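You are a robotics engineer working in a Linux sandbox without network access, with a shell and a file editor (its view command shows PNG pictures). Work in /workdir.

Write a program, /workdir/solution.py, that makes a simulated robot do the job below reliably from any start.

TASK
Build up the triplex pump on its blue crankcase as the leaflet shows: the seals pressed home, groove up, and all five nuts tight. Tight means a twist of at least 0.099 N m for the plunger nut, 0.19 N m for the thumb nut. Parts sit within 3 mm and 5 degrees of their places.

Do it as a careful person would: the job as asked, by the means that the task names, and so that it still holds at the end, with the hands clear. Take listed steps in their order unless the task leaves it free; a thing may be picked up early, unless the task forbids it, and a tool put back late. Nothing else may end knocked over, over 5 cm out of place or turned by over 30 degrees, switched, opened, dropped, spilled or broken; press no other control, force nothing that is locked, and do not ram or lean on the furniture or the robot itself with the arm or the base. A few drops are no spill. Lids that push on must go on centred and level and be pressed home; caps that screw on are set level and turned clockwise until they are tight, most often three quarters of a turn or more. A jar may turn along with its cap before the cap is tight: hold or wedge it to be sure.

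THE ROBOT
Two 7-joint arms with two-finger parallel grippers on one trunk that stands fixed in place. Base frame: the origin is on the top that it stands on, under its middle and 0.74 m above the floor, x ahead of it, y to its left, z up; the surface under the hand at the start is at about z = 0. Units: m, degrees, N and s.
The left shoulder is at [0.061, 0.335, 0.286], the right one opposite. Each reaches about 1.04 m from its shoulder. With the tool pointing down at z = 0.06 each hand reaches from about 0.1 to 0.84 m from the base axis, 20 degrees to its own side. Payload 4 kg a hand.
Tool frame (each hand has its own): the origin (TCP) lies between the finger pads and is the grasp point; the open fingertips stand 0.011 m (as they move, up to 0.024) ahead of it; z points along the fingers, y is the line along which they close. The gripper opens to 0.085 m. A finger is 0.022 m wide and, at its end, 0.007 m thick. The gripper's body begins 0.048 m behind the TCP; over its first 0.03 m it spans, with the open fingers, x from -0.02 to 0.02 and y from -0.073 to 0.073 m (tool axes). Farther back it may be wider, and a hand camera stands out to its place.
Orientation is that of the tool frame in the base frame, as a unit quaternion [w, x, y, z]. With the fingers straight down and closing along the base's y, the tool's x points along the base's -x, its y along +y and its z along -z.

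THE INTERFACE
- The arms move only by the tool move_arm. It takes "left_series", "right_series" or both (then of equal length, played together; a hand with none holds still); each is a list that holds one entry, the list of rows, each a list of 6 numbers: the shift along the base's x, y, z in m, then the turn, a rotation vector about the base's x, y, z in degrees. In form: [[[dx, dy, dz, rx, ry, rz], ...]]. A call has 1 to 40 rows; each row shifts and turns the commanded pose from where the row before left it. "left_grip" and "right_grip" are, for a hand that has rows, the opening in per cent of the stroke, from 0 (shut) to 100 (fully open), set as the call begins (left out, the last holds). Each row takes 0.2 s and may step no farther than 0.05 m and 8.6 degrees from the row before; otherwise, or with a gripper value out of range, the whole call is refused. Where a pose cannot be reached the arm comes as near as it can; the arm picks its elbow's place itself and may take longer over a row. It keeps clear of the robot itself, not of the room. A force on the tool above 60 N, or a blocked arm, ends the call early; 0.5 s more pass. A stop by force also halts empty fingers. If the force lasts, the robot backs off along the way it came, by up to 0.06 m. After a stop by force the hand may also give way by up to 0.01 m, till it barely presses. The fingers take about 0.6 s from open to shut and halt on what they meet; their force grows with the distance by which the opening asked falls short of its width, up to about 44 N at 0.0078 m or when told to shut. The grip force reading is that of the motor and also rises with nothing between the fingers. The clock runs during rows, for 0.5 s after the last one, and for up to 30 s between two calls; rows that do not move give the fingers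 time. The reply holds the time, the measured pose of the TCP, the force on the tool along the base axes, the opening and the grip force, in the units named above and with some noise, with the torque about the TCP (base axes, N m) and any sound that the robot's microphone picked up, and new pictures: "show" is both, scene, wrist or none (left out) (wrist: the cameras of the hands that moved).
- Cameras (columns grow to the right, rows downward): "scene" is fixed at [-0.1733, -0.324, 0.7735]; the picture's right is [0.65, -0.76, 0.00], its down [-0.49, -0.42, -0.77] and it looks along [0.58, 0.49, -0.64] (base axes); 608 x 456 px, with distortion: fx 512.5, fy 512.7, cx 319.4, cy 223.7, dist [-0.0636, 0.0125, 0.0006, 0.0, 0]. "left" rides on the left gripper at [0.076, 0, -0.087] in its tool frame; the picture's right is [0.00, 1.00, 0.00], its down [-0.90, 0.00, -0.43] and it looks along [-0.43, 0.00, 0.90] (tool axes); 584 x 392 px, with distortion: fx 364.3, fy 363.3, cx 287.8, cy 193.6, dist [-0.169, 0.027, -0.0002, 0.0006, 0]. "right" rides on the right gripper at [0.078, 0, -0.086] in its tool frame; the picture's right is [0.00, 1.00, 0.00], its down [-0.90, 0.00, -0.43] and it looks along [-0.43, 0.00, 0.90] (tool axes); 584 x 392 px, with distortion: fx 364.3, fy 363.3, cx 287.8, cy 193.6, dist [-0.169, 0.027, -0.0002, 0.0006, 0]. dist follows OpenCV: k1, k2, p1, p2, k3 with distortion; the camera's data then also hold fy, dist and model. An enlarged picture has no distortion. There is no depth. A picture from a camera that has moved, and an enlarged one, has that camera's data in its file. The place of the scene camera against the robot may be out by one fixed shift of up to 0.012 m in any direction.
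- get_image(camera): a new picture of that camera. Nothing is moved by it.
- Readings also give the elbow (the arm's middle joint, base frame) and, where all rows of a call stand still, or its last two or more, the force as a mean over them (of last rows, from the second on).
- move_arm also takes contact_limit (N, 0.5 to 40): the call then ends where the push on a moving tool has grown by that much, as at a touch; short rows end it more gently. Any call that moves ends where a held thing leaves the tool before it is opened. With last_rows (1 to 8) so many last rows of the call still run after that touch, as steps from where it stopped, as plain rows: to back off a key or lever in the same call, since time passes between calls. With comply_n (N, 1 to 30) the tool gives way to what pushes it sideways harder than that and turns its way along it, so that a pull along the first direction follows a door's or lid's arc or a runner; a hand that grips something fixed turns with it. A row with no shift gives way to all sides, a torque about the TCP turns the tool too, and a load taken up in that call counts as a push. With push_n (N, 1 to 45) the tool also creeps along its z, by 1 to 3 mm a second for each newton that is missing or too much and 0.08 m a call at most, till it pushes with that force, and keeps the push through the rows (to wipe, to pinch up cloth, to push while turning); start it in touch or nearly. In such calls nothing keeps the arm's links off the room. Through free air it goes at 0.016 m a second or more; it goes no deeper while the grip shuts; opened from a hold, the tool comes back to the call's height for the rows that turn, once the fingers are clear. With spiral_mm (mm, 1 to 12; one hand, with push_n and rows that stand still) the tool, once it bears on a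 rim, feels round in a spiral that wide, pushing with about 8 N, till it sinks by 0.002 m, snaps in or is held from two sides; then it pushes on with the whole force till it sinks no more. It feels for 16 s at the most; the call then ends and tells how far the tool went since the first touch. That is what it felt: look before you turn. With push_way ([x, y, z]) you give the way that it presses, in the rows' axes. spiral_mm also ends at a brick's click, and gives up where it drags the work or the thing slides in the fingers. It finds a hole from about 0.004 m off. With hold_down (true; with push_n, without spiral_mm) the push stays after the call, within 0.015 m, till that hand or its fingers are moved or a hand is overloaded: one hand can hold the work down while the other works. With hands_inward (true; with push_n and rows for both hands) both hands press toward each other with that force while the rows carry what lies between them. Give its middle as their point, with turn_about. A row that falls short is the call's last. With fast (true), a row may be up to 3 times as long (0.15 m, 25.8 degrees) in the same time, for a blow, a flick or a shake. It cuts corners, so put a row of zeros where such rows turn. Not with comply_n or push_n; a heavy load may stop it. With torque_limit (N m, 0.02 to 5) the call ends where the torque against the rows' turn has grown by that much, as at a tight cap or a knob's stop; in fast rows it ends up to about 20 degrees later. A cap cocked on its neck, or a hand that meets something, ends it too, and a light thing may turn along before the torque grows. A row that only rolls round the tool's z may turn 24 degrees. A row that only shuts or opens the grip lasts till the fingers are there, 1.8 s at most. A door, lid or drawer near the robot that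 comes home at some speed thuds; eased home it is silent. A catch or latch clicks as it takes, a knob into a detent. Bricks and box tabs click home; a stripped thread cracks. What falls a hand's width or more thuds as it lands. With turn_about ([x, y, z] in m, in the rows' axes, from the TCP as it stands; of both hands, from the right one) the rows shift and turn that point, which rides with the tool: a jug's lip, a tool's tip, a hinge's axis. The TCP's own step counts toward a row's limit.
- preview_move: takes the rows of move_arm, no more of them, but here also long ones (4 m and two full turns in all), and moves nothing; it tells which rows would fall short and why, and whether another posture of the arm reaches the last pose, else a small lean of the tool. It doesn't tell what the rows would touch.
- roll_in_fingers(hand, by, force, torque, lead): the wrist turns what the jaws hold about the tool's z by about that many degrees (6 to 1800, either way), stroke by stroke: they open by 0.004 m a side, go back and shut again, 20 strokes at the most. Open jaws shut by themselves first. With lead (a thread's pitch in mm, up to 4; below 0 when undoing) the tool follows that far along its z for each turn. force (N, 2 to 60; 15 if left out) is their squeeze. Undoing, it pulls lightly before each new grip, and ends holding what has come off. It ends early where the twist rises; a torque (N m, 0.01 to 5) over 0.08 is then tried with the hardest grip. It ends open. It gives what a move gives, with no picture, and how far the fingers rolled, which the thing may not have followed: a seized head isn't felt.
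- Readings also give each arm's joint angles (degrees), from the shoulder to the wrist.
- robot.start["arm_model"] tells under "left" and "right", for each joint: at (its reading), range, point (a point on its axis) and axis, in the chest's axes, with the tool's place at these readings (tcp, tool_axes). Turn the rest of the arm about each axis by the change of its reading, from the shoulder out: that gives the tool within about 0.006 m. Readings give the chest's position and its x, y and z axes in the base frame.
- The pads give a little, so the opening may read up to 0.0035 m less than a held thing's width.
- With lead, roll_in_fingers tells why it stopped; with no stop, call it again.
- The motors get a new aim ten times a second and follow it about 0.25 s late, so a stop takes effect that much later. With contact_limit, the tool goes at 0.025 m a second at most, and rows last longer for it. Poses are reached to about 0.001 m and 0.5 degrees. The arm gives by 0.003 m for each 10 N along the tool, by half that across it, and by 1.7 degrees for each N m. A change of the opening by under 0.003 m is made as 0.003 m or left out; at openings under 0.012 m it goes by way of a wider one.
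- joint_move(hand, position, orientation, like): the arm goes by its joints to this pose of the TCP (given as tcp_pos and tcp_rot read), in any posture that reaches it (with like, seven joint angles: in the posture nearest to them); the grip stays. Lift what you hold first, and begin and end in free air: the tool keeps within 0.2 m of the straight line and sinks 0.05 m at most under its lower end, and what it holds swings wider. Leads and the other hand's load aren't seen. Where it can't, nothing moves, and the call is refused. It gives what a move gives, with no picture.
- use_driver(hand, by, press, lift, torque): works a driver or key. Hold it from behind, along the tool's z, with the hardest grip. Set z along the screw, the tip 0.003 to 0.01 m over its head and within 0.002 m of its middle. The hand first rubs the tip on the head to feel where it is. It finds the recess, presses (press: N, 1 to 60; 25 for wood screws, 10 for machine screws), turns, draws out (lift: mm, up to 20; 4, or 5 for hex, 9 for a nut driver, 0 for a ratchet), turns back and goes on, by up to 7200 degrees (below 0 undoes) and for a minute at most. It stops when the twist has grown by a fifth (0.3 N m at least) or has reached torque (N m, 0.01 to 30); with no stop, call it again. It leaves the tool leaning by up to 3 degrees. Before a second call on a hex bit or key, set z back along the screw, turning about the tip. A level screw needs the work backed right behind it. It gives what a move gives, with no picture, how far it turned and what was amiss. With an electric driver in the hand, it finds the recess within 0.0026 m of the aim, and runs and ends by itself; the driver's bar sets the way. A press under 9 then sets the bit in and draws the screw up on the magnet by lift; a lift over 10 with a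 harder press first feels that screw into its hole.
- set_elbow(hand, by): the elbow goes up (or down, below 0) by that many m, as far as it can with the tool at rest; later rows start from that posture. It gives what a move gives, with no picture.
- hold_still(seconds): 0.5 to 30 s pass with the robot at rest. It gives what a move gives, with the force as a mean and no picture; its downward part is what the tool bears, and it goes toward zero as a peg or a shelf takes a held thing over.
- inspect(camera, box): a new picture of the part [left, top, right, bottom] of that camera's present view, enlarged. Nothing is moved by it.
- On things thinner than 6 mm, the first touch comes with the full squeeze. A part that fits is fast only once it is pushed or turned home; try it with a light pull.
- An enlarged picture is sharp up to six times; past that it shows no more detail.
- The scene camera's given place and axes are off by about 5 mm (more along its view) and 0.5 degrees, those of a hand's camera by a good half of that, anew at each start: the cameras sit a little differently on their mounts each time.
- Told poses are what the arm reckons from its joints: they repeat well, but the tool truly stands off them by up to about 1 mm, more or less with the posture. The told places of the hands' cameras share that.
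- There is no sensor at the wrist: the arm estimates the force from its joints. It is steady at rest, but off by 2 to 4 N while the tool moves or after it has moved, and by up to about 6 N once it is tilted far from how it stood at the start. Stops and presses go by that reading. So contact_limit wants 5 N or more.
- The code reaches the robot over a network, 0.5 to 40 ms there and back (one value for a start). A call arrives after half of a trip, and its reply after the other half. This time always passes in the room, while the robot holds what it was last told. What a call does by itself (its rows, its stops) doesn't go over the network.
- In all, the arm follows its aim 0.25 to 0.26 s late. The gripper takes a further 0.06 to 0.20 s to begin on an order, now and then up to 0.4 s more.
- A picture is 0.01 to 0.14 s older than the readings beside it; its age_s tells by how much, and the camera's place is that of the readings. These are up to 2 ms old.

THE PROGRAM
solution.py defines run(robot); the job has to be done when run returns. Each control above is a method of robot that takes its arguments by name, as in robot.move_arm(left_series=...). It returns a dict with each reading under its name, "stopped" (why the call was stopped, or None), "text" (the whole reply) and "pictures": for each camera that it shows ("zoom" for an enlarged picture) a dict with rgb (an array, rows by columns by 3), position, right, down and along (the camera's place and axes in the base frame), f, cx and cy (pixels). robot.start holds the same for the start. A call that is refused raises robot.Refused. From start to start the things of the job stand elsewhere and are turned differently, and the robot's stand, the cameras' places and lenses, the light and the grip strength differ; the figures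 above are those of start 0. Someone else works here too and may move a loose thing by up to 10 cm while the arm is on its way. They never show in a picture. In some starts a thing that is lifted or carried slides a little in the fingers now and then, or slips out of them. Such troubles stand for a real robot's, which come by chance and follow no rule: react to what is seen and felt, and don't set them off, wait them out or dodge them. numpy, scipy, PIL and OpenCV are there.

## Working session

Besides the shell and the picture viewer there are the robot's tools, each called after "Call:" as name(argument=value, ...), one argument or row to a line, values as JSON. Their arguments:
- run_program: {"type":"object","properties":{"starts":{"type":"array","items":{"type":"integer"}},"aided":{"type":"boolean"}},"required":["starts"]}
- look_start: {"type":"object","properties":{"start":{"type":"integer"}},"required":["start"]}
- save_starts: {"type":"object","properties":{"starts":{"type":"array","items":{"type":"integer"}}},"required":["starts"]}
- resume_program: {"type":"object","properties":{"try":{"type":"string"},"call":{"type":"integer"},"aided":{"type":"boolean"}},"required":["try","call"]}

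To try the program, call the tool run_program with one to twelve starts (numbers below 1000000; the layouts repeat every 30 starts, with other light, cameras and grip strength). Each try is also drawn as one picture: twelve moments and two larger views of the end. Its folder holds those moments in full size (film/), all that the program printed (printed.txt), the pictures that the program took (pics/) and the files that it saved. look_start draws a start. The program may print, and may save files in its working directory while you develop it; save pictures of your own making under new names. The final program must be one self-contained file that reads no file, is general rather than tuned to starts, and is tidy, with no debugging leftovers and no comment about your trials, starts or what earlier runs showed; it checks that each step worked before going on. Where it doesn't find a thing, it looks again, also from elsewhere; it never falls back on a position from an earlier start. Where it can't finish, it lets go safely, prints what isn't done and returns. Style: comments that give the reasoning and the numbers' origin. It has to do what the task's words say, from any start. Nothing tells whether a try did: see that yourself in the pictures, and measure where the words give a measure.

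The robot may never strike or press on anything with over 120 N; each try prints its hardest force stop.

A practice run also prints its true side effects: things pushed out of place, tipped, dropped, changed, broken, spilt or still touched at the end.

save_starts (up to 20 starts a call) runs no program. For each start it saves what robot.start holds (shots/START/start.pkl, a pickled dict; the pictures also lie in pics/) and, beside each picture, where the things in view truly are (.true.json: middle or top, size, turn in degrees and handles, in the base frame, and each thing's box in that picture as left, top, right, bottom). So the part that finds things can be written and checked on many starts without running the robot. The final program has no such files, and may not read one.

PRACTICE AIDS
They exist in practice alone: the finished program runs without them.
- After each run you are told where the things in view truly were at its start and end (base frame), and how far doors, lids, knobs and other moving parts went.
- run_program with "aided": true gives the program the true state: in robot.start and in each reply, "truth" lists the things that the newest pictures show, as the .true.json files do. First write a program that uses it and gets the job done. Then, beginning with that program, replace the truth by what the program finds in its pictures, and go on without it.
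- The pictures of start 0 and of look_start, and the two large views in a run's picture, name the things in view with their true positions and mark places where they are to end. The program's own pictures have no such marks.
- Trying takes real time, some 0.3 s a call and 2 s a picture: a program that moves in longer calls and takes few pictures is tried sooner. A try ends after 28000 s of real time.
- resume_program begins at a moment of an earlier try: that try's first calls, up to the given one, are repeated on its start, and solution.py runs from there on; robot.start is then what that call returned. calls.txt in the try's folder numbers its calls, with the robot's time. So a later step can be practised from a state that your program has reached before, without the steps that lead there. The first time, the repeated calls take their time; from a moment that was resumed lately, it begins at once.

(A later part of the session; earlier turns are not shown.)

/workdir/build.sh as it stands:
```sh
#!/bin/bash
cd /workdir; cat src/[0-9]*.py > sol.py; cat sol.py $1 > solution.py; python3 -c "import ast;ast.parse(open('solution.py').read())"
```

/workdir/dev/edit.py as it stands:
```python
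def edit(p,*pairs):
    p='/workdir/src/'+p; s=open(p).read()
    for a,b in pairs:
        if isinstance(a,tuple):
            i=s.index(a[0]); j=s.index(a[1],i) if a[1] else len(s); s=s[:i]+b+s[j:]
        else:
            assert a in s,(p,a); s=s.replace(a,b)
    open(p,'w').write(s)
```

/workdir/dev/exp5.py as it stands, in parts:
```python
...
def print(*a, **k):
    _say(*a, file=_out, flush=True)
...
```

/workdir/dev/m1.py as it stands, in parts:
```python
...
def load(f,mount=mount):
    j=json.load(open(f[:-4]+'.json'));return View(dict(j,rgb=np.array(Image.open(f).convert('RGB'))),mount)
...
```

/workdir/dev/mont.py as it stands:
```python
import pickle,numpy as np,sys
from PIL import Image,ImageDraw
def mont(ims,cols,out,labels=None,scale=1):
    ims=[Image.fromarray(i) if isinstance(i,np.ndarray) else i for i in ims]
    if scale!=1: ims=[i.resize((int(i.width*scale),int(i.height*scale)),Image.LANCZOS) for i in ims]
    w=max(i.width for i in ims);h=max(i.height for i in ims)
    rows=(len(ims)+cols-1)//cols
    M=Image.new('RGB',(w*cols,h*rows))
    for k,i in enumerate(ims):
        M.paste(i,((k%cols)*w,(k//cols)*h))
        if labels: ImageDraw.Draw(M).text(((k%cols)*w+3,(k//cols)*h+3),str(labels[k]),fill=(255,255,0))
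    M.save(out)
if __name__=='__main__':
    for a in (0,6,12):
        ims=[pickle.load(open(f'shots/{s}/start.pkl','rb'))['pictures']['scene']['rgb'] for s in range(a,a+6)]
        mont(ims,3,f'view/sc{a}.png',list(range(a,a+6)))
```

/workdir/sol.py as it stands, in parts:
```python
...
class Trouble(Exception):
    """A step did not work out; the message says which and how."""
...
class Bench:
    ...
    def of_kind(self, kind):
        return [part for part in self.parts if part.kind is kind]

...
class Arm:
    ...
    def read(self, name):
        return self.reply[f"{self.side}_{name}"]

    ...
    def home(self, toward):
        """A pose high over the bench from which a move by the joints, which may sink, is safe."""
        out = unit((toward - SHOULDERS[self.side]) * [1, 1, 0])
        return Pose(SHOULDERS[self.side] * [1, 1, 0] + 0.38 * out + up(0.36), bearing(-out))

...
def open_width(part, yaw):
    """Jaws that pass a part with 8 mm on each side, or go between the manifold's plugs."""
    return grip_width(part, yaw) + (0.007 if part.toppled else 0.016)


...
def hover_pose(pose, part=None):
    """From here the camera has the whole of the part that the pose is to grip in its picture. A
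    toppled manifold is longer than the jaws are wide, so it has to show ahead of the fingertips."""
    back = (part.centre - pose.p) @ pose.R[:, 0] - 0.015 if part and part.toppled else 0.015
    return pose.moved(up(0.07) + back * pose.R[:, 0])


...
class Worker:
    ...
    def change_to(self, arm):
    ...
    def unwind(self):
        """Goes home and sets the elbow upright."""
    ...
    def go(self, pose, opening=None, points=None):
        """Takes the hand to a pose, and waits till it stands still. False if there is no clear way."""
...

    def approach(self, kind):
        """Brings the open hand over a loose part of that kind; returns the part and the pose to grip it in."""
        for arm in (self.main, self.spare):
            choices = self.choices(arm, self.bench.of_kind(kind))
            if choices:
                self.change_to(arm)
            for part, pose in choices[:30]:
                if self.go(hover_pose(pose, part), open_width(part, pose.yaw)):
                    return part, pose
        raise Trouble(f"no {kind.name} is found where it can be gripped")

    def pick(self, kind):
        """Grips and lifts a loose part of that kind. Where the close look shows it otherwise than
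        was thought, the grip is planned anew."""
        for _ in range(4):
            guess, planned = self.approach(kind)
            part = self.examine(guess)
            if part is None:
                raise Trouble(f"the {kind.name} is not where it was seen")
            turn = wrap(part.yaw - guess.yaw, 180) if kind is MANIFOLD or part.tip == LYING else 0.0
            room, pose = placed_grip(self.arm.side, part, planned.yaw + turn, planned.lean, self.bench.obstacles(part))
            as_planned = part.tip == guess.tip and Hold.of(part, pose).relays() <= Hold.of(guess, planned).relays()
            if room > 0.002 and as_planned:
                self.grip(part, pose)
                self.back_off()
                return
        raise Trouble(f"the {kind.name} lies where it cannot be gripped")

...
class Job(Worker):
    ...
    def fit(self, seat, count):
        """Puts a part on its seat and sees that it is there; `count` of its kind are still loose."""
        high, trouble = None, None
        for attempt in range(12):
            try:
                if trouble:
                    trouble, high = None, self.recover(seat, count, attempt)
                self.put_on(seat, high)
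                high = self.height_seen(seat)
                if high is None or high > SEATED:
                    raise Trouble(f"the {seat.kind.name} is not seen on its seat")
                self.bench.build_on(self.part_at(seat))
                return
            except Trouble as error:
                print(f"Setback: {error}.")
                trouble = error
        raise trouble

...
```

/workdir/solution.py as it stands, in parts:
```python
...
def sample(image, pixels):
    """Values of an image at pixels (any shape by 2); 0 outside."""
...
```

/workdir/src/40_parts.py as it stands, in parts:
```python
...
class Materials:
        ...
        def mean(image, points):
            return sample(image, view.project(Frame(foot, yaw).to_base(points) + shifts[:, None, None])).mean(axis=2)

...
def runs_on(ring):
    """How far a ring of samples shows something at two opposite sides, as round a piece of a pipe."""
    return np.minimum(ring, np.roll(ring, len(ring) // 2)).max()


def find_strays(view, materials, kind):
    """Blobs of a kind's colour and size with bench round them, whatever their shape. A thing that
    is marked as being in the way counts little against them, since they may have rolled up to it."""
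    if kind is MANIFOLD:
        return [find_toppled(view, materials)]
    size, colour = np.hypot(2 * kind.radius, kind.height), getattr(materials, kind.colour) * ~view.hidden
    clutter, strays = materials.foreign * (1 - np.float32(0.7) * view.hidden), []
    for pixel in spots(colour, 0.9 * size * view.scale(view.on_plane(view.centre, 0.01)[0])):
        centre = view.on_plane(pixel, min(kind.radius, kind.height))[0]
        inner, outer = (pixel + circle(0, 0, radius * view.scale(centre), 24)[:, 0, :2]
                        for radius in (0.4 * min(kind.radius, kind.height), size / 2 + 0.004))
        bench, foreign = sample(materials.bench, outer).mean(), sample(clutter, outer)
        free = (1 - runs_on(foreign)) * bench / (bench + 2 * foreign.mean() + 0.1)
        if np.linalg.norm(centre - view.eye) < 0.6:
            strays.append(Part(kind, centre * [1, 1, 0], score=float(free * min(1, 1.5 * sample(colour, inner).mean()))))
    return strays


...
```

```bash
cd /workdir/dev && cat > e.py <<'E'
from edit import edit
edit('70_work.py',
 (('    def approach(self, kind):','    def pick('),
'''    def approach(self, kind):
        """Brings the open hand over a loose part of that kind; returns the part and the pose to
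        grip it in. Where no way leads there from the hand's present pose, one may from home."""
        for arm in (self.main, self.spare):
            choices = self.choices(arm, self.bench.of_kind(kind))[:30]
            if not choices:
                continue
            self.change_to(arm)
            for from_home in (False, True):
                if from_home:
                    self.unwind()
                for part, pose in choices:
                    if self.go(hover_pose(pose, part), open_width(part, pose.yaw)):
                        return part, pose
        raise Trouble(f"no {kind.name} is found where it can be gripped")

'''))
E
python3 e.py; cd ..; cat src/[0-9]*.py > sol.py; cat sol.py dev/harness.py dev/res.py | sed 's/for attempt in range(12):/for attempt in range(5):/' > solution.py; python3 -c "import ast;ast.parse(open('solution.py').read())"
```

```text
(no output)
```

Call:
resume_program(
  try="043_start3",
  call=256,
)

```text
start 3: the program ran to its end; ended at 617 s after 69 calls; force stops 0; side effects: none; picture: runs/047_start3/film.png
truly, at the start (base frame, m): ceramic plunger middle [0.252, 0.379, 0.02], turned 130.0 degrees; brass ring middle [0.515, -0.043, 0.005], turned 34.0 degrees; ceramic plunger middle [0.432, 0.257, 0.02], turned 31.0 degrees; brass ring middle [0.322, 0.017, 0.005], turned 119.0 degrees; ceramic plunger middle [0.466, 0.455, 0.02], turned 15.0 degrees; pump manifold middle [0.44, -0.02, 0.028], turned -90.0 degrees; plunger nut middle [0.254, 0.27, 0.007], turned -13.0 degrees; plunger seal middle [0.25, 0.079, 0.005], turned 144.0 degrees; plunger nut middle [0.16, 0.36, 0.007], turned -37.0 degrees; plunger seal middle [0.225, 0.191, 0.005], turned -178.0 degrees; plunger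 nut middle [0.4, 0.441, 0.007], turned -97.0 degrees; plunger seal middle [0.476, 0.221, 0.005], turned -172.0 degrees; thumb nut middle [0.437, 0.391, 0.007], turned -89.0 degrees; thumb nut middle [0.13, 0.408, 0.007], turned -76.0 degrees; push pin middle [0.347, -0.185, 0.016], turned -90.0 degrees; trigger spring middle [0.387, -0.225, 0.025], turned -90.0 degrees
truly, at the end (base frame, m): ceramic plunger middle [0.36, 0.22, 0.068], turned 18.0 degrees; brass ring middle [0.515, -0.043, 0.005], turned 34.0 degrees; ceramic plunger middle [0.36, 0.18, 0.068], turned -59.0 degrees; brass ring middle [0.322, 0.017, 0.005], turned 119.0 degrees; ceramic plunger middle [0.36, 0.26, 0.068], turned 164.0 degrees; brass ring middle [0.227, -0.063, 0.005], turned 98.0 degrees; pump manifold middle [0.44, -0.02, 0.028], turned -90.0 degrees; plunger nut middle [0.36, 0.22, 0.102], turned 39.0 degrees; plunger seal middle [0.25, 0.079, 0.005], turned 144.0 degrees; plunger nut middle [0.36, 0.18, 0.102], turned -147.0 degrees; plunger seal middle [0.225, 0.191, 0.005], turned -178.0 degrees; plunger nut middle [0.36, 0.26, 0.102], turned 171.0 degrees; plunger seal middle [0.476, 0.221, 0.005], turned -172.0 degrees; thumb nut middle [0.437, 0.391, 0.007], turned -89.0 degrees; thumb nut middle [0.13, 0.408, 0.007], turned -76.0 degrees; leaflet middle [0.629, 0.22, 0.133], turned -90.0 degrees
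done
```

Call:
resume_program(
  try="043_start1",
  call=327,
)

```text
start 1: the program ran to its end; ended at 822 s after 93 calls; force stops 0; side effects: none; picture: runs/048_start1/film.png
truly, at the start (base frame, m): ceramic plunger middle [0.434, 0.381, 0.02], turned -117.0 degrees; brass ring middle [0.182, 0.397, 0.005], turned -101.0 degrees; ceramic plunger middle [0.283, 0.336, 0.02], turned 23.0 degrees; brass ring middle [0.254, 0.231, 0.005], turned -124.0 degrees; ceramic plunger middle [0.194, 0.24, 0.02], turned -52.0 degrees; brass ring middle [0.224, -0.098, 0.005], turned 126.0 degrees; pump manifold middle [0.412, 0.039, 0.028], turned -87.0 degrees; plunger nut middle [0.389, 0.636, 0.007], turned -75.0 degrees; plunger seal middle [0.479, 0.146, 0.005], turned -93.0 degrees; plunger nut middle [0.479, 0.429, 0.007], turned -104.0 degrees; plunger seal middle [0.133, 0.071, 0.005], turned 179.0 degrees; plunger nut middle [0.28, 0.556, 0.007], turned -12.0 degrees; plunger seal middle [0.476, -0.036, 0.005], turned -159.0 degrees; thumb nut middle [0.352, 0.583, 0.007], turned -96.0 degrees; thumb nut middle [0.462, 0.257, 0.007], turned -70.0 degrees; push pin middle [0.347, -0.135, 0.016], turned -90.0 degrees
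truly, at the end (base frame, m): ceramic plunger middle [0.36, 0.31, 0.068], turned -175.0 degrees; brass ring middle [0.182, 0.397, 0.005], turned -101.0 degrees; ceramic plunger middle [0.36, 0.27, 0.068], turned -63.0 degrees; brass ring middle [0.254, 0.231, 0.005], turned -124.0 degrees; ceramic plunger middle [0.36, 0.23, 0.068], turned -80.0 degrees; brass ring middle [0.224, -0.098, 0.005], turned 126.0 degrees; pump manifold middle [0.412, 0.039, 0.028], turned -87.0 degrees; plunger nut middle [0.389, 0.636, 0.007], turned -75.0 degrees; plunger seal middle [0.479, 0.146, 0.005], turned -93.0 degrees; plunger nut middle [0.479, 0.429, 0.007], turned -104.0 degrees; plunger seal middle [0.133, 0.071, 0.005], turned 179.0 degrees; plunger nut middle [0.28, 0.556, 0.007], turned -12.0 degrees; plunger seal middle [0.476, -0.036, 0.005], turned -159.0 degrees; thumb nut middle [0.352, 0.583, 0.007], turned -96.0 degrees; thumb nut middle [0.462, 0.257, 0.007], turned -70.0 degrees; leaflet middle [0.616, 0.287, 0.133], turned -87.0 degrees
done
```

Call:
resume_program(
  try="043_start4",
  call=215,
)

```text
start 4: the program ran to its end; ended at 521 s after 40 calls; force stops 0; side effects: none; picture: runs/049_start4/film.png
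truly, at the start (base frame, m): ceramic plunger middle [0.171, -0.36, 0.02], turned -25.0 degrees; brass ring middle [0.598, -0.273, 0.005], turned -108.0 degrees; ceramic plunger middle [0.269, -0.155, 0.02], turned 111.0 degrees; brass ring middle [0.477, -0.517, 0.005], turned -90.0 degrees; ceramic plunger middle [0.299, 0.056, 0.02], turned -75.0 degrees; brass ring middle [0.215, -0.319, 0.005], turned 0.0 degrees; pump manifold middle [0.676, -0.395, 0.028], turned -49.0 degrees; plunger nut middle [0.35, -0.464, 0.007], turned -121.0 degrees; plunger seal middle [0.293, -0.353, 0.005], turned 113.0 degrees; plunger nut middle [0.294, -0.08, 0.007], turned 130.0 degrees; plunger seal middle [0.426, -0.459, 0.005], turned -59.0 degrees; plunger nut middle [0.35, -0.363, 0.007], turned 173.0 degrees; plunger seal middle [0.448, -0.133, 0.005], turned -32.0 degrees; thumb nut middle [0.195, 0.071, 0.007], turned -156.0 degrees; leaflet middle [0.607, -0.072, 0.133], turned -45.0 degrees; safety catch middle [0.665, -0.605, 0.01], turned -45.0 degrees
truly, at the end (base frame, m): ceramic plunger middle [0.417, -0.261, 0.068], turned -30.0 degrees; brass ring middle [0.598, -0.273, 0.005], turned -108.0 degrees; ceramic plunger middle [0.389, -0.233, 0.068], turned 54.0 degrees; brass ring middle [0.477, -0.517, 0.005], turned -90.0 degrees; ceramic plunger middle [0.446, -0.29, 0.068], turned 141.0 degrees; brass ring middle [0.215, -0.319, 0.005], turned 0.0 degrees; pump manifold middle [0.676, -0.395, 0.028], turned -49.0 degrees; plunger nut middle [0.35, -0.464, 0.007], turned -121.0 degrees; plunger seal middle [0.293, -0.353, 0.005], turned 113.0 degrees; plunger nut middle [0.297, -0.08, 0.007], turned 130.0 degrees; plunger seal middle [0.426, -0.459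, 0.005], turned -59.0 degrees; plunger nut middle [0.35, -0.363, 0.007], turned 173.0 degrees; plunger seal middle [0.448, -0.133, 0.005], turned -32.0 degrees; thumb nut middle [0.034, -0.163, 0.007], turned -20.0 degrees; thumb nut middle [0.195, 0.071, 0.007], turned -156.0 degrees; leaflet middle [0.607, -0.072, 0.133], turned -45.0 degrees
done
```

Call:
resume_program(
  try="043_start5",
  call=100,
)

```text
start 5: the program ran to its end; ended at 411 s after 91 calls; force stops 0; side effects: none; picture: runs/050_start5/film.png
truly, at the start (base frame, m): ceramic plunger middle [0.587, 0.425, 0.02], turned 148.0 degrees; brass ring middle [0.251, 0.086, 0.005], turned -126.0 degrees; ceramic plunger middle [0.159, 0.406, 0.02], turned 125.0 degrees; brass ring middle [0.279, -0.085, 0.005], turned 4.0 degrees; ceramic plunger middle [0.413, 0.359, 0.02], turned 136.0 degrees; brass ring middle [0.362, -0.028, 0.005], turned -64.0 degrees; pump manifold middle [0.473, -0.023, 0.028], turned 90.0 degrees; plunger nut middle [0.485, 0.283, 0.007], turned 103.0 degrees; plunger seal middle [0.227, -0.005, 0.005], turned -102.0 degrees; plunger nut middle [0.247, 0.316, 0.007], turned -166.0 degrees; plunger seal middle [0.478, 0.114, 0.005], turned -130.0 degrees; plunger nut middle [0.209, 0.152, 0.007], turned -149.0 degrees; plunger seal middle [0.199, -0.121, 0.005], turned -123.0 degrees; thumb nut middle [0.263, 0.413, 0.007], turned -14.0 degrees; thumb nut middle [0.169, 0.264, 0.007], turned -9.0 degrees; push pin middle [0.347, -0.235, 0.016], turned -90.0 degrees
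truly, at the end (base frame, m): ceramic plunger middle [0.36, 0.17, 0.068], turned -36.0 degrees; brass ring middle [0.251, 0.086, 0.005], turned -126.0 degrees; ceramic plunger middle [0.36, 0.13, 0.068], turned -5.0 degrees; brass ring middle [0.279, -0.085, 0.005], turned 4.0 degrees; ceramic plunger middle [0.524, 0.23, 0.019], turned 84.0 degrees; brass ring middle [0.362, -0.028, 0.005], turned -64.0 degrees; pump manifold middle [0.473, -0.023, 0.028], turned 90.0 degrees; plunger nut middle [0.485, 0.283, 0.007], turned 103.0 degrees; plunger seal middle [0.227, -0.005, 0.005], turned -102.0 degrees; plunger nut middle [0.247, 0.316, 0.007], turned -166.0 degrees; plunger seal middle [0.478, 0.114, 0.005], turned -130.0 degrees; plunger nut middle [0.209, 0.152, 0.007], turned -149.0 degrees; plunger seal middle [0.199, -0.121, 0.005], turned -123.0 degrees; thumb nut middle [0.263, 0.413, 0.007], turned -14.0 degrees; thumb nut middle [0.169, 0.264, 0.007], turned -9.0 degrees; push pin middle [0.347, -0.235, 0.016], turned -90.0 degrees
LOST no plunger is found where it can be gripped
```

```bash
cd /workdir && cp keep/final3.py solution.py; for d in 047_start3 048_start1 049_start4 050_start5; do echo $d; grep -v "^   " runs/$d/debug.txt | sed 1d; grep "stopped in\|force on" runs/$d/debug.txt | cut -c1-90; done; python3 - <<'E'
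import pickle
log=pickle.load(open('/workdir/runs/043_start1/log.pkl','rb'));last=None
for i,(n,a,o) in enumerate(log):
    for t in o.get('truth',[]):
        if t['name']=='leaflet' and t['centre']!=last:last=t['centre'];print(i,last,t.get('turn',t.get('turned')))
E
```

```text
047_start3
Setback: no plunger nut is found where it can be gripped.
GRIP plunger nut 90 [ 0.062 -0.163  0.   ] turn -180 lean 16 right
GRIP plunger nut 90 [-0.093 -0.119  0.   ] turn -180 lean 35 left
GRIP plunger nut 0 [ 0.241 -0.12   0.   ] turn -160 lean 0 left
real 124 from 22:08:36
   #32 move_ r20 t540.0 p[0.4783 0.1358 0.0287] F[-2.4 -0.5 -1.3] Tz0.04 w0.0157 q[53 66 -
   #49 move_ l21 t580.3 p[0.4846 0.4804 0.0229] F[ 1.5 -2.  -0.3] Tz-0.23 w0.016 q[-63  84
   #63 move_ l26 t609.1 p[0.36   0.2609 0.1237] F[-0.2  0.6  1.7] Tz0.07 w0.0157 q[ -1  18
048_start1
Setback: no plunger is found where it can be gripped.
GRIP plunger 90 [-0.035 -0.149  0.   ] turn 90 lean -16 right
GRIP plunger 90 [-0.239 -0.152  0.   ] turn 0 lean 35 left
GRIP plunger 0 [-0.24 -0.18  0.  ] turn 84 lean 0 left
real 184 from 22:19:34
   #48 move_ r21 t742.9 p[0.5109 0.0315 0.0285] F[-0.6 -0.9  0.5] Tz0.12 w0.0401 q[-125  -
   #65 move_ l21 t785.9 p[0.5355 0.0113 0.0325] F[ 1.6  1.9 -1.1] Tz0.49 w0.0173 q[  64   
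   #77 move_ l40 t814.0 p[0.3603 0.3107 0.0902] F[ 1.2 -1.2 -0.9] Tz0.31 w0.018 q[-25  27 
049_start4
GRIP plunger 90 [0.171 0.227 0.   ] turn 90 lean 35 right
GRIP plunger 90 [0.299 0.031 0.   ] turn 0 lean 35 right
GRIP plunger 0 [ 0.239 -0.121  0.   ] turn -132 lean 0 right
real 77 from 22:29:01
   #11 move_ r21 t463.4 p[ 0.1838 -0.0717  0.0311] F[ 0.4 -1.1  1.1] Tz-0.09 w0.04 q[ 58  
   #22 move_ r21 t486.0 p[0.3231 0.0107 0.034 ] F[0.5 0.2 3.1] Tz0.14 w0.018 q[  94   70  
   #34 move_ r40 t512.7 p[ 0.3898 -0.2343  0.0904] F[ 0.6 -0.5  1.6] Tz-0.08 w0.0177 q[ 12
050_start5
Setback: no plunger is found where it can be gripped.
Setback: the plunger is not where it was seen.
Setback: no plunger is found where it can be gripped.
Setback: no plunger is found where it can be gripped.
Setback: no plunger is found where it can be gripped.
real 143 from 22:33:26
3 [0.616, 0.287, 0.133] None
```

```bash
cd /workdir/dev && cat > e.py <<'E'
from edit import edit
edit('40_parts.py',
 ('''        free = (1 - runs_on(foreign)) * bench / (bench + 2 * foreign.mean() + 0.1)
''','''        score = min(1.0, 1.5 * sample(colour, inner).mean()) * bench / (bench + 2 * foreign.mean() + 0.1)
'''),
 ('score=float(free * min(1, 1.5 * sample(colour, inner).mean()))))','score=float(score * (1 - runs_on(foreign)))))'))
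E
python3 e.py; cd ..; ./build.sh; awk 'length>120{print FILENAME": "FNR": "length}' solution.py; python3 dev/unused.py; python3 -m pyflakes solution.py 2>&1 | head; diff keep/final3.py solution.py | grep '^>' | wc -l; wc -l solution.py; cp solution.py keep/cand4.py; rm -rf keep/src_cand4; cp -r src keep/src_cand4
```

```text
unused name CELL 836
unused name FENCE 837
python3.13: No module named pyflakes
92
1850 solution.py
```

Call:
run_program(
  starts=[204,205,206,207,208,209,210,211,212,213,214,215],
)

```text
start 204: the program ran to its end; ended at 2253 s after 431 calls; force stops 0; side effects: none; picture: runs/051_start204/film.png
truly, at the start (base frame, m): ceramic plunger middle [0.248, -0.083, 0.02], turned -153.0 degrees; brass ring middle [0.377, -0.396, 0.005], turned 151.0 degrees; ceramic plunger middle [0.365, -0.317, 0.02], turned 111.0 degrees; brass ring middle [0.296, -0.328, 0.005], turned 4.0 degrees; ceramic plunger middle [0.45, -0.124, 0.02], turned 118.0 degrees; brass ring middle [0.61, -0.394, 0.005], turned 30.0 degrees; pump manifold middle [0.578, -0.22, 0.028], turned -60.0 degrees; plunger nut middle [0.34, 0.081, 0.007], turned 47.0 degrees; plunger seal middle [0.242, -0.167, 0.005], turned -93.0 degrees; plunger nut middle [0.346, -0.264, 0.007], turned -41.0 degrees; plunger seal middle [0.563, -0.431, 0.005], turned -142.0 degrees; plunger nut middle [0.234, 0.05, 0.007], turned 178.0 degrees; plunger seal middle [0.495, -0.404, 0.005], turned 130.0 degrees; thumb nut middle [0.39, 0.008, 0.007], turned 115.0 degrees; thumb nut middle [0.296, -0.005, 0.007], turned -6.0 degrees; leaflet middle [0.602, 0.004, 0.133], turned -45.0 degrees
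truly, at the end (base frame, m): brass ring middle [0.445, -0.22, 0.053], turned 118.0 degrees; ceramic plunger middle [0.417, -0.191, 0.068], turned 84.0 degrees; brass ring middle [0.389, -0.162, 0.053], turned -8.0 degrees; ceramic plunger middle [0.389, -0.163, 0.068], turned 11.0 degrees; brass ring middle [0.417, -0.192, 0.053], turned -7.0 degrees; pump manifold middle [0.417, -0.191, 0.086], turned -45.0 degrees; plunger nut middle [0.389, -0.163, 0.094], turned 83.0 degrees; plunger nut middle [0.417, -0.191, 0.094], turned 25.0 degrees; plunger seal middle [0.417, -0.191, 0.062], turned -179.0 degrees; plunger seal middle [0.445, -0.219, 0.062], turned 91.0 degrees; thumb nut middle [0.362, -0.136, 0.116], turned -42.0 degrees; thumb nut middle [0.472, -0.246, 0.116], turned -123.0 degrees; leaflet middle [0.602, 0.004, 0.133], turned -45.0 degrees
Setback: the part slipped from the fingers.
Setback: the part slipped from the fingers.
The pump is built.

start 205: the program ran to its end; ended at 1681 s after 376 calls; force stops 0; side effects: none; picture: runs/051_start205/film.png
truly, at the start (base frame, m): ceramic plunger middle [0.357, 0.03, 0.02], turned -70.0 degrees; brass ring middle [0.5, -0.417, 0.005], turned 164.0 degrees; ceramic plunger middle [0.101, -0.167, 0.02], turned 34.0 degrees; brass ring middle [0.486, -0.1, 0.005], turned 0.0 degrees; ceramic plunger middle [0.097, 0.162, 0.02], turned 120.0 degrees; brass ring middle [0.243, -0.382, 0.005], turned 19.0 degrees; pump manifold middle [0.523, -0.282, 0.028], turned -38.0 degrees; plunger nut middle [0.246, 0.094, 0.007], turned 174.0 degrees; plunger seal middle [0.216, -0.204, 0.005], turned -51.0 degrees; plunger nut middle [0.143, 0.138, 0.007], turned 137.0 degrees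; plunger seal middle [0.459, -0.347, 0.005], turned -28.0 degrees; plunger nut middle [0.22, -0.274, 0.007], turned 17.0 degrees; plunger seal middle [0.316, -0.227, 0.005], turned 58.0 degrees; thumb nut middle [0.102, 0.045, 0.007], turned -8.0 degrees; thumb nut middle [0.171, -0.007, 0.007], turned -18.0 degrees; leaflet middle [0.55, 0.034, 0.133], turned -44.0 degrees
truly, at the end (base frame, m): ceramic plunger middle [0.375, -0.149, 0.068], turned 154.0 degrees; brass ring middle [0.347, -0.12, 0.053], turned 129.0 degrees; brass ring middle [0.375, -0.148, 0.053], turned 64.0 degrees; pump manifold middle [0.347, -0.12, 0.086], turned -45.0 degrees; plunger nut middle [0.347, -0.12, 0.094], turned 7.0 degrees; plunger seal middle [0.318, -0.092, 0.062], turned -95.0 degrees; plunger seal middle [0.375, -0.148, 0.062], turned -103.0 degrees; plunger nut middle [0.318, -0.092, 0.094], turned -43.0 degrees; plunger seal middle [0.347, -0.12, 0.062], turned 145.0 degrees; thumb nut middle [0.291, -0.065, 0.116], turned -120.0 degrees; thumb nut middle [0.402, -0.175, 0.116], turned -174.0 degrees; leaflet middle [0.55, 0.034, 0.133], turned -44.0 degrees
Setback: the part slipped from the fingers.
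The pump is built.

start 206: the program ran to its end; ended at 2141 s after 429 calls; force stops 0; side effects: none; picture: runs/051_start206/film.png
truly, at the start (base frame, m): ceramic plunger middle [0.146, 0.363, 0.02], turned -45.0 degrees; brass ring middle [0.118, 0.182, 0.005], turned -123.0 degrees; ceramic plunger middle [0.333, 0.04, 0.02], turned -118.0 degrees; brass ring middle [0.206, 0.135, 0.005], turned 119.0 degrees; ceramic plunger middle [0.491, 0.203, 0.02], turned 50.0 degrees; brass ring middle [0.375, -0.059, 0.005], turned -173.0 degrees; pump manifold middle [0.159, -0.099, 0.028], turned 34.0 degrees; plunger nut middle [0.464, 0.292, 0.007], turned 173.0 degrees; plunger seal middle [0.521, 0.06, 0.005], turned 76.0 degrees; plunger nut middle [0.212, 0.246, 0.007], turned 105.0 degrees; plunger seal middle [0.491, -0.112, 0.005], turned -117.0 degrees; plunger nut middle [0.228, 0.295, 0.007], turned -104.0 degrees; plunger seal middle [0.226, 0.035, 0.005], turned -72.0 degrees; thumb nut middle [0.41, 0.594, 0.007], turned -57.0 degrees; thumb nut middle [0.179, 0.287, 0.007], turned -11.0 degrees; push pin middle [0.347, -0.185, 0.016], turned -90.0 degrees
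truly, at the end (base frame, m): brass ring middle [0.36, 0.259, 0.053], turned 176.0 degrees; brass ring middle [0.36, 0.219, 0.053], turned 78.0 degrees; brass ring middle [0.36, 0.179, 0.053], turned 68.0 degrees; pump manifold middle [0.36, 0.22, 0.086], turned 90.0 degrees; thumb nut middle [0.36, 0.142, 0.116], turned 125.0 degrees; thumb nut middle [0.36, 0.298, 0.116], turned -139.0 degrees; leaflet middle [0.622, 0.319, 0.133], turned -88.0 degrees
Setback: the part slipped from the fingers.
The pump is built.

start 207: the program ran to its end; ended at 2088 s after 434 calls; force stops 0; side effects: none; picture: runs/051_start207/film.png
truly, at the start (base frame, m): ceramic plunger middle [0.554, -0.28, 0.02], turned -100.0 degrees; brass ring middle [0.312, -0.236, 0.005], turned 159.0 degrees; ceramic plunger middle [0.276, -0.265, 0.02], turned 135.0 degrees; brass ring middle [0.503, -0.353, 0.005], turned 170.0 degrees; ceramic plunger middle [0.182, 0.027, 0.02], turned -60.0 degrees; brass ring middle [0.625, -0.44, 0.005], turned -48.0 degrees; pump manifold middle [0.672, -0.329, 0.028], turned -14.0 degrees; plunger nut middle [0.224, -0.19, 0.007], turned 70.0 degrees; plunger seal middle [0.29, -0.36, 0.005], turned 59.0 degrees; plunger nut middle [0.456, -0.387, 0.007], turned 55.0 degrees; plunger seal middle [0.325, -0.397, 0.005], turned -137.0 degrees; plunger nut middle [0.161, -0.115, 0.007], turned 12.0 degrees; plunger seal middle [0.394, -0.316, 0.005], turned -172.0 degrees; thumb nut middle [0.243, -0.127, 0.007], turned -122.0 degrees; thumb nut middle [0.141, -0.315, 0.007], turned -66.0 degrees; leaflet middle [0.607, -0.001, 0.133], turned -45.0 degrees
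truly, at the end (base frame, m): brass ring middle [0.418, -0.191, 0.053], turned 72.0 degrees; pump manifold middle [0.418, -0.19, 0.086], turned -45.0 degrees; thumb nut middle [0.472, -0.246, 0.116], turned 157.0 degrees; thumb nut middle [0.362, -0.136, 0.116], turned -177.0 degrees; leaflet middle [0.607, -0.001, 0.133], turned -45.0 degrees
Setback: the fingers did not close on the brass ring.
The pump is built.

start 208: the program ran to its end; ended at 2051 s after 361 calls; force stops 0; side effects: none; picture: runs/051_start208/film.png
truly, at the start (base frame, m): ceramic plunger middle [0.187, -0.003, 0.02], turned -37.0 degrees; brass ring middle [0.473, -0.516, 0.005], turned 177.0 degrees; ceramic plunger middle [0.181, -0.155, 0.02], turned -180.0 degrees; brass ring middle [0.644, -0.302, 0.005], turned 120.0 degrees; ceramic plunger middle [0.44, -0.022, 0.02], turned -27.0 degrees; brass ring middle [0.536, -0.156, 0.005], turned -113.0 degrees; pump manifold middle [0.708, -0.359, 0.028], turned 48.0 degrees; plunger nut middle [0.477, -0.112, 0.007], turned -114.0 degrees; plunger seal middle [0.516, -0.343, 0.005], turned -176.0 degrees; plunger nut middle [0.409, -0.355, 0.007], turned -144.0 degrees; plunger seal middle [0.333, -0.305, 0.005], turned 125.0 degrees; plunger nut middle [0.151, -0.256, 0.007], turned -6.0 degrees; plunger seal middle [0.572, -0.326, 0.005], turned 146.0 degrees; thumb nut middle [0.563, -0.214, 0.007], turned 81.0 degrees; thumb nut middle [0.24, -0.05, 0.007], turned -19.0 degrees; leaflet middle [0.607, -0.001, 0.133], turned -45.0 degrees
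truly, at the end (base frame, m): brass ring middle [0.446, -0.219, 0.053], turned 151.0 degrees; brass ring middle [0.389, -0.163, 0.053], turned 106.0 degrees; ceramic plunger middle [0.417, -0.191, 0.068], turned -75.0 degrees; brass ring middle [0.418, -0.191, 0.053], turned 131.0 degrees; pump manifold middle [0.417, -0.191, 0.086], turned -45.0 degrees; plunger nut middle [0.417, -0.191, 0.094], turned 140.0 degrees; plunger seal middle [0.417, -0.191, 0.062], turned 180.0 degrees; plunger nut middle [0.446, -0.219, 0.094], turned 156.0 degrees; plunger seal middle [0.389, -0.163, 0.062], turned 69.0 degrees; plunger seal middle [0.446, -0.219, 0.062], turned 100.0 degrees; thumb nut middle [0.362, -0.136, 0.116], turned -16.0 degrees; thumb nut middle [0.472, -0.246, 0.116], turned -145.0 degrees; leaflet middle [0.607, -0.001, 0.133], turned -45.0 degrees
The pump is built.

start 209: the program ran to its end; ended at 1699 s after 356 calls; force stops 0; side effects: none; picture: runs/051_start209/film.png
truly, at the start (base frame, m): ceramic plunger middle [0.18, -0.05, 0.02], turned -139.0 degrees; brass ring middle [0.272, -0.234, 0.005], turned 26.0 degrees; ceramic plunger middle [0.104, -0.049, 0.02], turned -118.0 degrees; brass ring middle [0.525, -0.551, 0.005], turned -60.0 degrees; ceramic plunger middle [0.147, -0.226, 0.02], turned 159.0 degrees; brass ring middle [0.316, -0.397, 0.005], turned -159.0 degrees; pump manifold middle [0.608, -0.377, 0.028], turned -69.0 degrees; plunger nut middle [0.251, -0.062, 0.007], turned -104.0 degrees; plunger seal middle [0.395, -0.494, 0.005], turned 21.0 degrees; plunger nut middle [0.254, 0.094, 0.007], turned 31.0 degrees; plunger seal middle [0.564, -0.171, 0.005], turned -148.0 degrees;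 plunger nut middle [0.209, -0.091, 0.007], turned 84.0 degrees; plunger seal middle [0.5, -0.128, 0.005], turned -153.0 degrees; thumb nut middle [0.608, -0.212, 0.007], turned 171.0 degrees; thumb nut middle [0.208, 0.067, 0.007], turned 72.0 degrees; leaflet middle [0.62, -0.021, 0.133], turned -45.0 degrees
truly, at the end (base frame, m): brass ring middle [0.39, -0.162, 0.053], turned -150.0 degrees; brass ring middle [0.445, -0.219, 0.053], turned -75.0 degrees; brass ring middle [0.418, -0.191, 0.053], turned 177.0 degrees; pump manifold middle [0.417, -0.191, 0.086], turned -45.0 degrees; plunger seal middle [0.389, -0.163, 0.062], turned 167.0 degrees; plunger seal middle [0.445, -0.219, 0.062], turned 131.0 degrees; thumb nut middle [0.362, -0.136, 0.116], turned 105.0 degrees; thumb nut middle [0.472, -0.246, 0.116], turned -52.0 degrees; leaflet middle [0.62, -0.021, 0.133], turned -45.0 degrees
Setback: the part slipped from the fingers.
The pump is built.

start 210: the program ran to its end; ended at 1734 s after 387 calls; force stops 0; side effects: none; picture: runs/051_start210/film.png
truly, at the start (base frame, m): ceramic plunger middle [0.279, 0.363, 0.02], turned 40.0 degrees; brass ring middle [0.251, -0.075, 0.005], turned 85.0 degrees; ceramic plunger middle [0.233, 0.307, 0.02], turned -107.0 degrees; brass ring middle [0.231, 0.149, 0.005], turned 119.0 degrees; ceramic plunger middle [0.386, 0.409, 0.02], turned -109.0 degrees; brass ring middle [0.479, 0.114, 0.005], turned 120.0 degrees; pump manifold middle [0.419, -0.087, 0.028], turned 81.0 degrees; plunger nut middle [0.368, 0.367, 0.007], turned 133.0 degrees; plunger seal middle [0.304, -0.054, 0.005], turned 49.0 degrees; plunger nut middle [0.299, 0.431, 0.007], turned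 80.0 degrees; plunger seal middle [0.491, 0.198, 0.005], turned -47.0 degrees; plunger nut middle [0.479, 0.311, 0.007], turned -132.0 degrees; plunger seal middle [0.343, -0.185, 0.005], turned -57.0 degrees; thumb nut middle [0.472, 0.45, 0.007], turned -107.0 degrees; thumb nut middle [0.168, 0.531, 0.007], turned 131.0 degrees; leaflet middle [0.629, 0.17, 0.133], turned -90.0 degrees
truly, at the end (base frame, m): brass ring middle [0.36, 0.169, 0.053], turned 126.0 degrees; brass ring middle [0.36, 0.21, 0.053], turned 76.0 degrees; brass ring middle [0.361, 0.13, 0.053], turned 73.0 degrees; pump manifold middle [0.36, 0.17, 0.086], turned 90.0 degrees; thumb nut middle [0.36, 0.092, 0.116], turned 123.0 degrees; thumb nut middle [0.36, 0.248, 0.116], turned -35.0 degrees; leaflet middle [0.629, 0.17, 0.133], turned -90.0 degrees
Setback: the part slipped from the fingers.
Setback: the part slipped from the fingers.
The pump is built.

start 211: the program ran to its end; ended at 1720 s after 386 calls; force stops 0; side effects: none; picture: runs/051_start211/film.png
truly, at the start (base frame, m): ceramic plunger middle [0.434, 0.381, 0.02], turned -116.0 degrees; brass ring middle [0.182, 0.397, 0.005], turned -101.0 degrees; ceramic plunger middle [0.283, 0.336, 0.02], turned 23.0 degrees; brass ring middle [0.254, 0.231, 0.005], turned -124.0 degrees; ceramic plunger middle [0.194, 0.24, 0.02], turned -52.0 degrees; brass ring middle [0.224, -0.098, 0.005], turned 126.0 degrees; pump manifold middle [0.412, 0.039, 0.028], turned -87.0 degrees; plunger nut middle [0.389, 0.636, 0.007], turned -75.0 degrees; plunger seal middle [0.479, 0.146, 0.005], turned -93.0 degrees; plunger nut middle [0.479, 0.429, 0.007], turned -104.0 degrees; plunger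 seal middle [0.133, 0.071, 0.005], turned 179.0 degrees; plunger nut middle [0.279, 0.556, 0.007], turned -12.0 degrees; plunger seal middle [0.476, -0.036, 0.005], turned -159.0 degrees; thumb nut middle [0.352, 0.583, 0.007], turned -96.0 degrees; thumb nut middle [0.462, 0.257, 0.007], turned -70.0 degrees; push pin middle [0.347, -0.135, 0.016], turned -90.0 degrees
truly, at the end (base frame, m): brass ring middle [0.36, 0.27, 0.053], turned 137.0 degrees; brass ring middle [0.36, 0.31, 0.053], turned -164.0 degrees; brass ring middle [0.361, 0.23, 0.053], turned 106.0 degrees; pump manifold middle [0.36, 0.27, 0.086], turned -90.0 degrees; thumb nut middle [0.36, 0.192, 0.116], turned 113.0 degrees; thumb nut middle [0.36, 0.348, 0.116], turned 120.0 degrees; leaflet middle [0.616, 0.287, 0.133], turned -87.0 degrees
Setback: the fingers did not close on the plunger nut.
The pump is built.

start 212: the program ran to its end; ended at 2190 s after 489 calls; force stops 0; side effects: none; picture: runs/051_start212/film.png
truly, at the start (base frame, m): ceramic plunger middle [0.202, 0.291, 0.02], turned 4.0 degrees; brass ring middle [0.147, 0.388, 0.005], turned 155.0 degrees; ceramic plunger middle [0.188, 0.457, 0.02], turned -116.0 degrees; brass ring middle [0.391, -0.035, 0.005], turned -47.0 degrees; ceramic plunger middle [0.283, 0.429, 0.02], turned -1.0 degrees; brass ring middle [0.122, 0.021, 0.005], turned -131.0 degrees; pump manifold middle [0.33, 0.046, 0.028], turned -177.0 degrees; plunger nut middle [0.416, 0.325, 0.007], turned -96.0 degrees; plunger seal middle [0.393, 0.438, 0.005], turned 106.0 degrees; plunger nut middle [0.209, 0.369, 0.007], turned 57.0 degrees; plunger seal middle [0.207, 0.067, 0.005], turned 67.0 degrees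; plunger nut middle [0.406, 0.622, 0.007], turned 161.0 degrees; plunger seal middle [0.114, 0.186, 0.005], turned 104.0 degrees; thumb nut middle [0.271, 0.52, 0.007], turned -94.0 degrees; push pin middle [0.297, -0.135, 0.016], turned -90.0 degrees; trigger spring middle [0.337, -0.175, 0.025], turned -90.0 degrees
truly, at the end (base frame, m): brass ring middle [0.311, 0.31, 0.053], turned 14.0 degrees; brass ring middle [0.31, 0.229, 0.053], turned -66.0 degrees; brass ring middle [0.31, 0.269, 0.053], turned 168.0 degrees; pump manifold middle [0.31, 0.27, 0.086], turned 90.0 degrees; thumb nut middle [0.31, 0.348, 0.116], turned 153.0 degrees; thumb nut middle [0.31, 0.192, 0.116], turned 119.0 degrees; leaflet middle [0.576, 0.284, 0.133], turned -90.0 degrees
Setback: the part slipped from the fingers.
Setback: the part slipped from the fingers.
The pump is built.

start 213: the program ran to its end; ended at 1697 s after 374 calls; force stops 0; side effects: none; picture: runs/051_start213/film.png
truly, at the start (base frame, m): ceramic plunger middle [0.252, 0.379, 0.02], turned 130.0 degrees; brass ring middle [0.515, -0.043, 0.005], turned 34.0 degrees; ceramic plunger middle [0.432, 0.257, 0.02], turned 31.0 degrees; brass ring middle [0.322, 0.017, 0.005], turned 119.0 degrees; ceramic plunger middle [0.466, 0.455, 0.02], turned 15.0 degrees; brass ring middle [0.227, -0.063, 0.005], turned 98.0 degrees; pump manifold middle [0.44, -0.02, 0.028], turned -90.0 degrees; plunger nut middle [0.254, 0.27, 0.007], turned -13.0 degrees; plunger seal middle [0.25, 0.079, 0.005], turned 144.0 degrees; plunger nut middle [0.16, 0.36, 0.007], turned -37.0 degrees; plunger seal middle [0.225, 0.191, 0.005], turned -178.0 degrees; plunger nut middle [0.4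, 0.441, 0.007], turned -97.0 degrees; plunger seal middle [0.476, 0.221, 0.005], turned -172.0 degrees; thumb nut middle [0.437, 0.391, 0.007], turned -89.0 degrees; leaflet middle [0.629, 0.22, 0.133], turned -90.0 degrees; push pin middle [0.347, -0.185, 0.016], turned -90.0 degrees
truly, at the end (base frame, m): brass ring middle [0.36, 0.259, 0.053], turned -56.0 degrees; brass ring middle [0.36, 0.219, 0.053], turned 77.0 degrees; brass ring middle [0.36, 0.179, 0.053], turned 77.0 degrees; pump manifold middle [0.361, 0.22, 0.086], turned -90.0 degrees; thumb nut middle [0.36, 0.142, 0.116], turned 142.0 degrees; thumb nut middle [0.36, 0.298, 0.116], turned 113.0 degrees; leaflet middle [0.629, 0.22, 0.133], turned -90.0 degrees
The pump is built.

start 214: the program ran to its end; ended at 2007 s after 385 calls; force stops 0; side effects: none; picture: runs/051_start214/film.png
truly, at the start (base frame, m): ceramic plunger middle [0.171, -0.36, 0.02], turned -25.0 degrees; brass ring middle [0.598, -0.273, 0.005], turned -108.0 degrees; ceramic plunger middle [0.269, -0.155, 0.02], turned 111.0 degrees; brass ring middle [0.477, -0.517, 0.005], turned -90.0 degrees; ceramic plunger middle [0.299, 0.056, 0.02], turned -75.0 degrees; brass ring middle [0.215, -0.319, 0.005], turned 0.0 degrees; pump manifold middle [0.676, -0.395, 0.028], turned -49.0 degrees; plunger nut middle [0.35, -0.464, 0.007], turned -121.0 degrees; plunger seal middle [0.293, -0.353, 0.005], turned 113.0 degrees; plunger nut middle [0.294, -0.08, 0.007], turned 130.0 degrees; plunger seal middle [0.426, -0.459, 0.005], turned -59.0 degrees; plunger nut middle [0.35, -0.363, 0.007], turned 173.0 degrees; plunger seal middle [0.448, -0.133, 0.005], turned -32.0 degrees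; thumb nut middle [0.195, 0.071, 0.007], turned -156.0 degrees; leaflet middle [0.607, -0.072, 0.133], turned -45.0 degrees; safety catch middle [0.665, -0.605, 0.01], turned -45.0 degrees
truly, at the end (base frame, m): brass ring middle [0.418, -0.261, 0.053], turned -132.0 degrees; brass ring middle [0.446, -0.29, 0.053], turned -118.0 degrees; brass ring middle [0.389, -0.234, 0.053], turned -29.0 degrees; pump manifold middle [0.418, -0.261, 0.086], turned -45.0 degrees; plunger nut middle [0.389, -0.233, 0.094], turned -151.0 degrees; plunger seal middle [0.446, -0.29, 0.062], turned -89.0 degrees; plunger nut middle [0.417, -0.262, 0.094], turned 102.0 degrees; plunger seal middle [0.417, -0.262, 0.062], turned -91.0 degrees; thumb nut middle [0.362, -0.206, 0.116], turned -154.0 degrees; thumb nut middle [0.472, -0.317, 0.116], turned 68.0 degrees; leaflet middle [0.607, -0.072, 0.133], turned -45.0 degrees
The pump is built.

start 215: the program ran to its end; ended at 1844 s after 466 calls; force stops 0; side effects: none; picture: runs/051_start215/film.png
truly, at the start (base frame, m): ceramic plunger middle [0.587, 0.425, 0.02], turned 148.0 degrees; brass ring middle [0.251, 0.086, 0.005], turned -126.0 degrees; ceramic plunger middle [0.159, 0.406, 0.02], turned 125.0 degrees; brass ring middle [0.279, -0.085, 0.005], turned 4.0 degrees; ceramic plunger middle [0.413, 0.359, 0.02], turned 136.0 degrees; brass ring middle [0.362, -0.028, 0.005], turned -64.0 degrees; pump manifold middle [0.473, -0.023, 0.028], turned 90.0 degrees; plunger nut middle [0.485, 0.283, 0.007], turned 103.0 degrees; plunger seal middle [0.227, -0.005, 0.005], turned -102.0 degrees; plunger nut middle [0.247, 0.316, 0.007], turned -166.0 degrees; plunger seal middle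 [0.478, 0.114, 0.005], turned -130.0 degrees; plunger nut middle [0.209, 0.152, 0.007], turned -149.0 degrees; plunger seal middle [0.199, -0.121, 0.005], turned -123.0 degrees; thumb nut middle [0.263, 0.413, 0.007], turned -14.0 degrees; thumb nut middle [0.169, 0.264, 0.007], turned -9.0 degrees; leaflet middle [0.632, 0.174, 0.133], turned -90.0 degrees
truly, at the end (base frame, m): brass ring middle [0.36, 0.209, 0.053], turned 167.0 degrees; brass ring middle [0.361, 0.129, 0.053], turned -26.0 degrees; brass ring middle [0.36, 0.169, 0.053], turned -105.0 degrees; pump manifold middle [0.36, 0.17, 0.086], turned 90.0 degrees; thumb nut middle [0.36, 0.248, 0.116], turned -7.0 degrees; thumb nut middle [0.36, 0.092, 0.116], turned 33.0 degrees; leaflet middle [0.632, 0.174, 0.133], turned -90.0 degrees
Setback: the part slipped from the fingers.
Setback: the part slipped from the fingers.
The pump is built.
```

```bash
cd /workdir; cat dev/ends.py; python3 dev/ends.py 051
```

```text
import sys,glob;sys.path[:0]=['.','dev']
from mont import *
ds=sorted(glob.glob('runs/'+sys.argv[1]+'_*'))
mont([Image.open(sorted(glob.glob(d+'/pics/*zoom.png'))[-1]).convert('RGB') for d in ds],4,'view/a.png',[d[-3:] for d in ds],.55)
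# the picture before the manifold's first close look: all three seals
import json,numpy as np
ims=[]
for d in ds:
    best=None
    for f in sorted(glob.glob(d+'/pics/*zoom.png')):
        j=json.load(open(f[:-4]+'.json'));a=np.array(Image.open(f).convert('RGB')).astype(int)
        orange=((a[...,0]>1.7*a[...,1])&(a[...,0]>90)).mean()
        if abs(j['along'][2])<.8 and j['position'][2]>.15 and orange>.012: best=f
    ims.append(Image.open(best).convert('RGB'))
mont(ims,4,'view/b.png',[d[-3:] for d in ds],.55)
```

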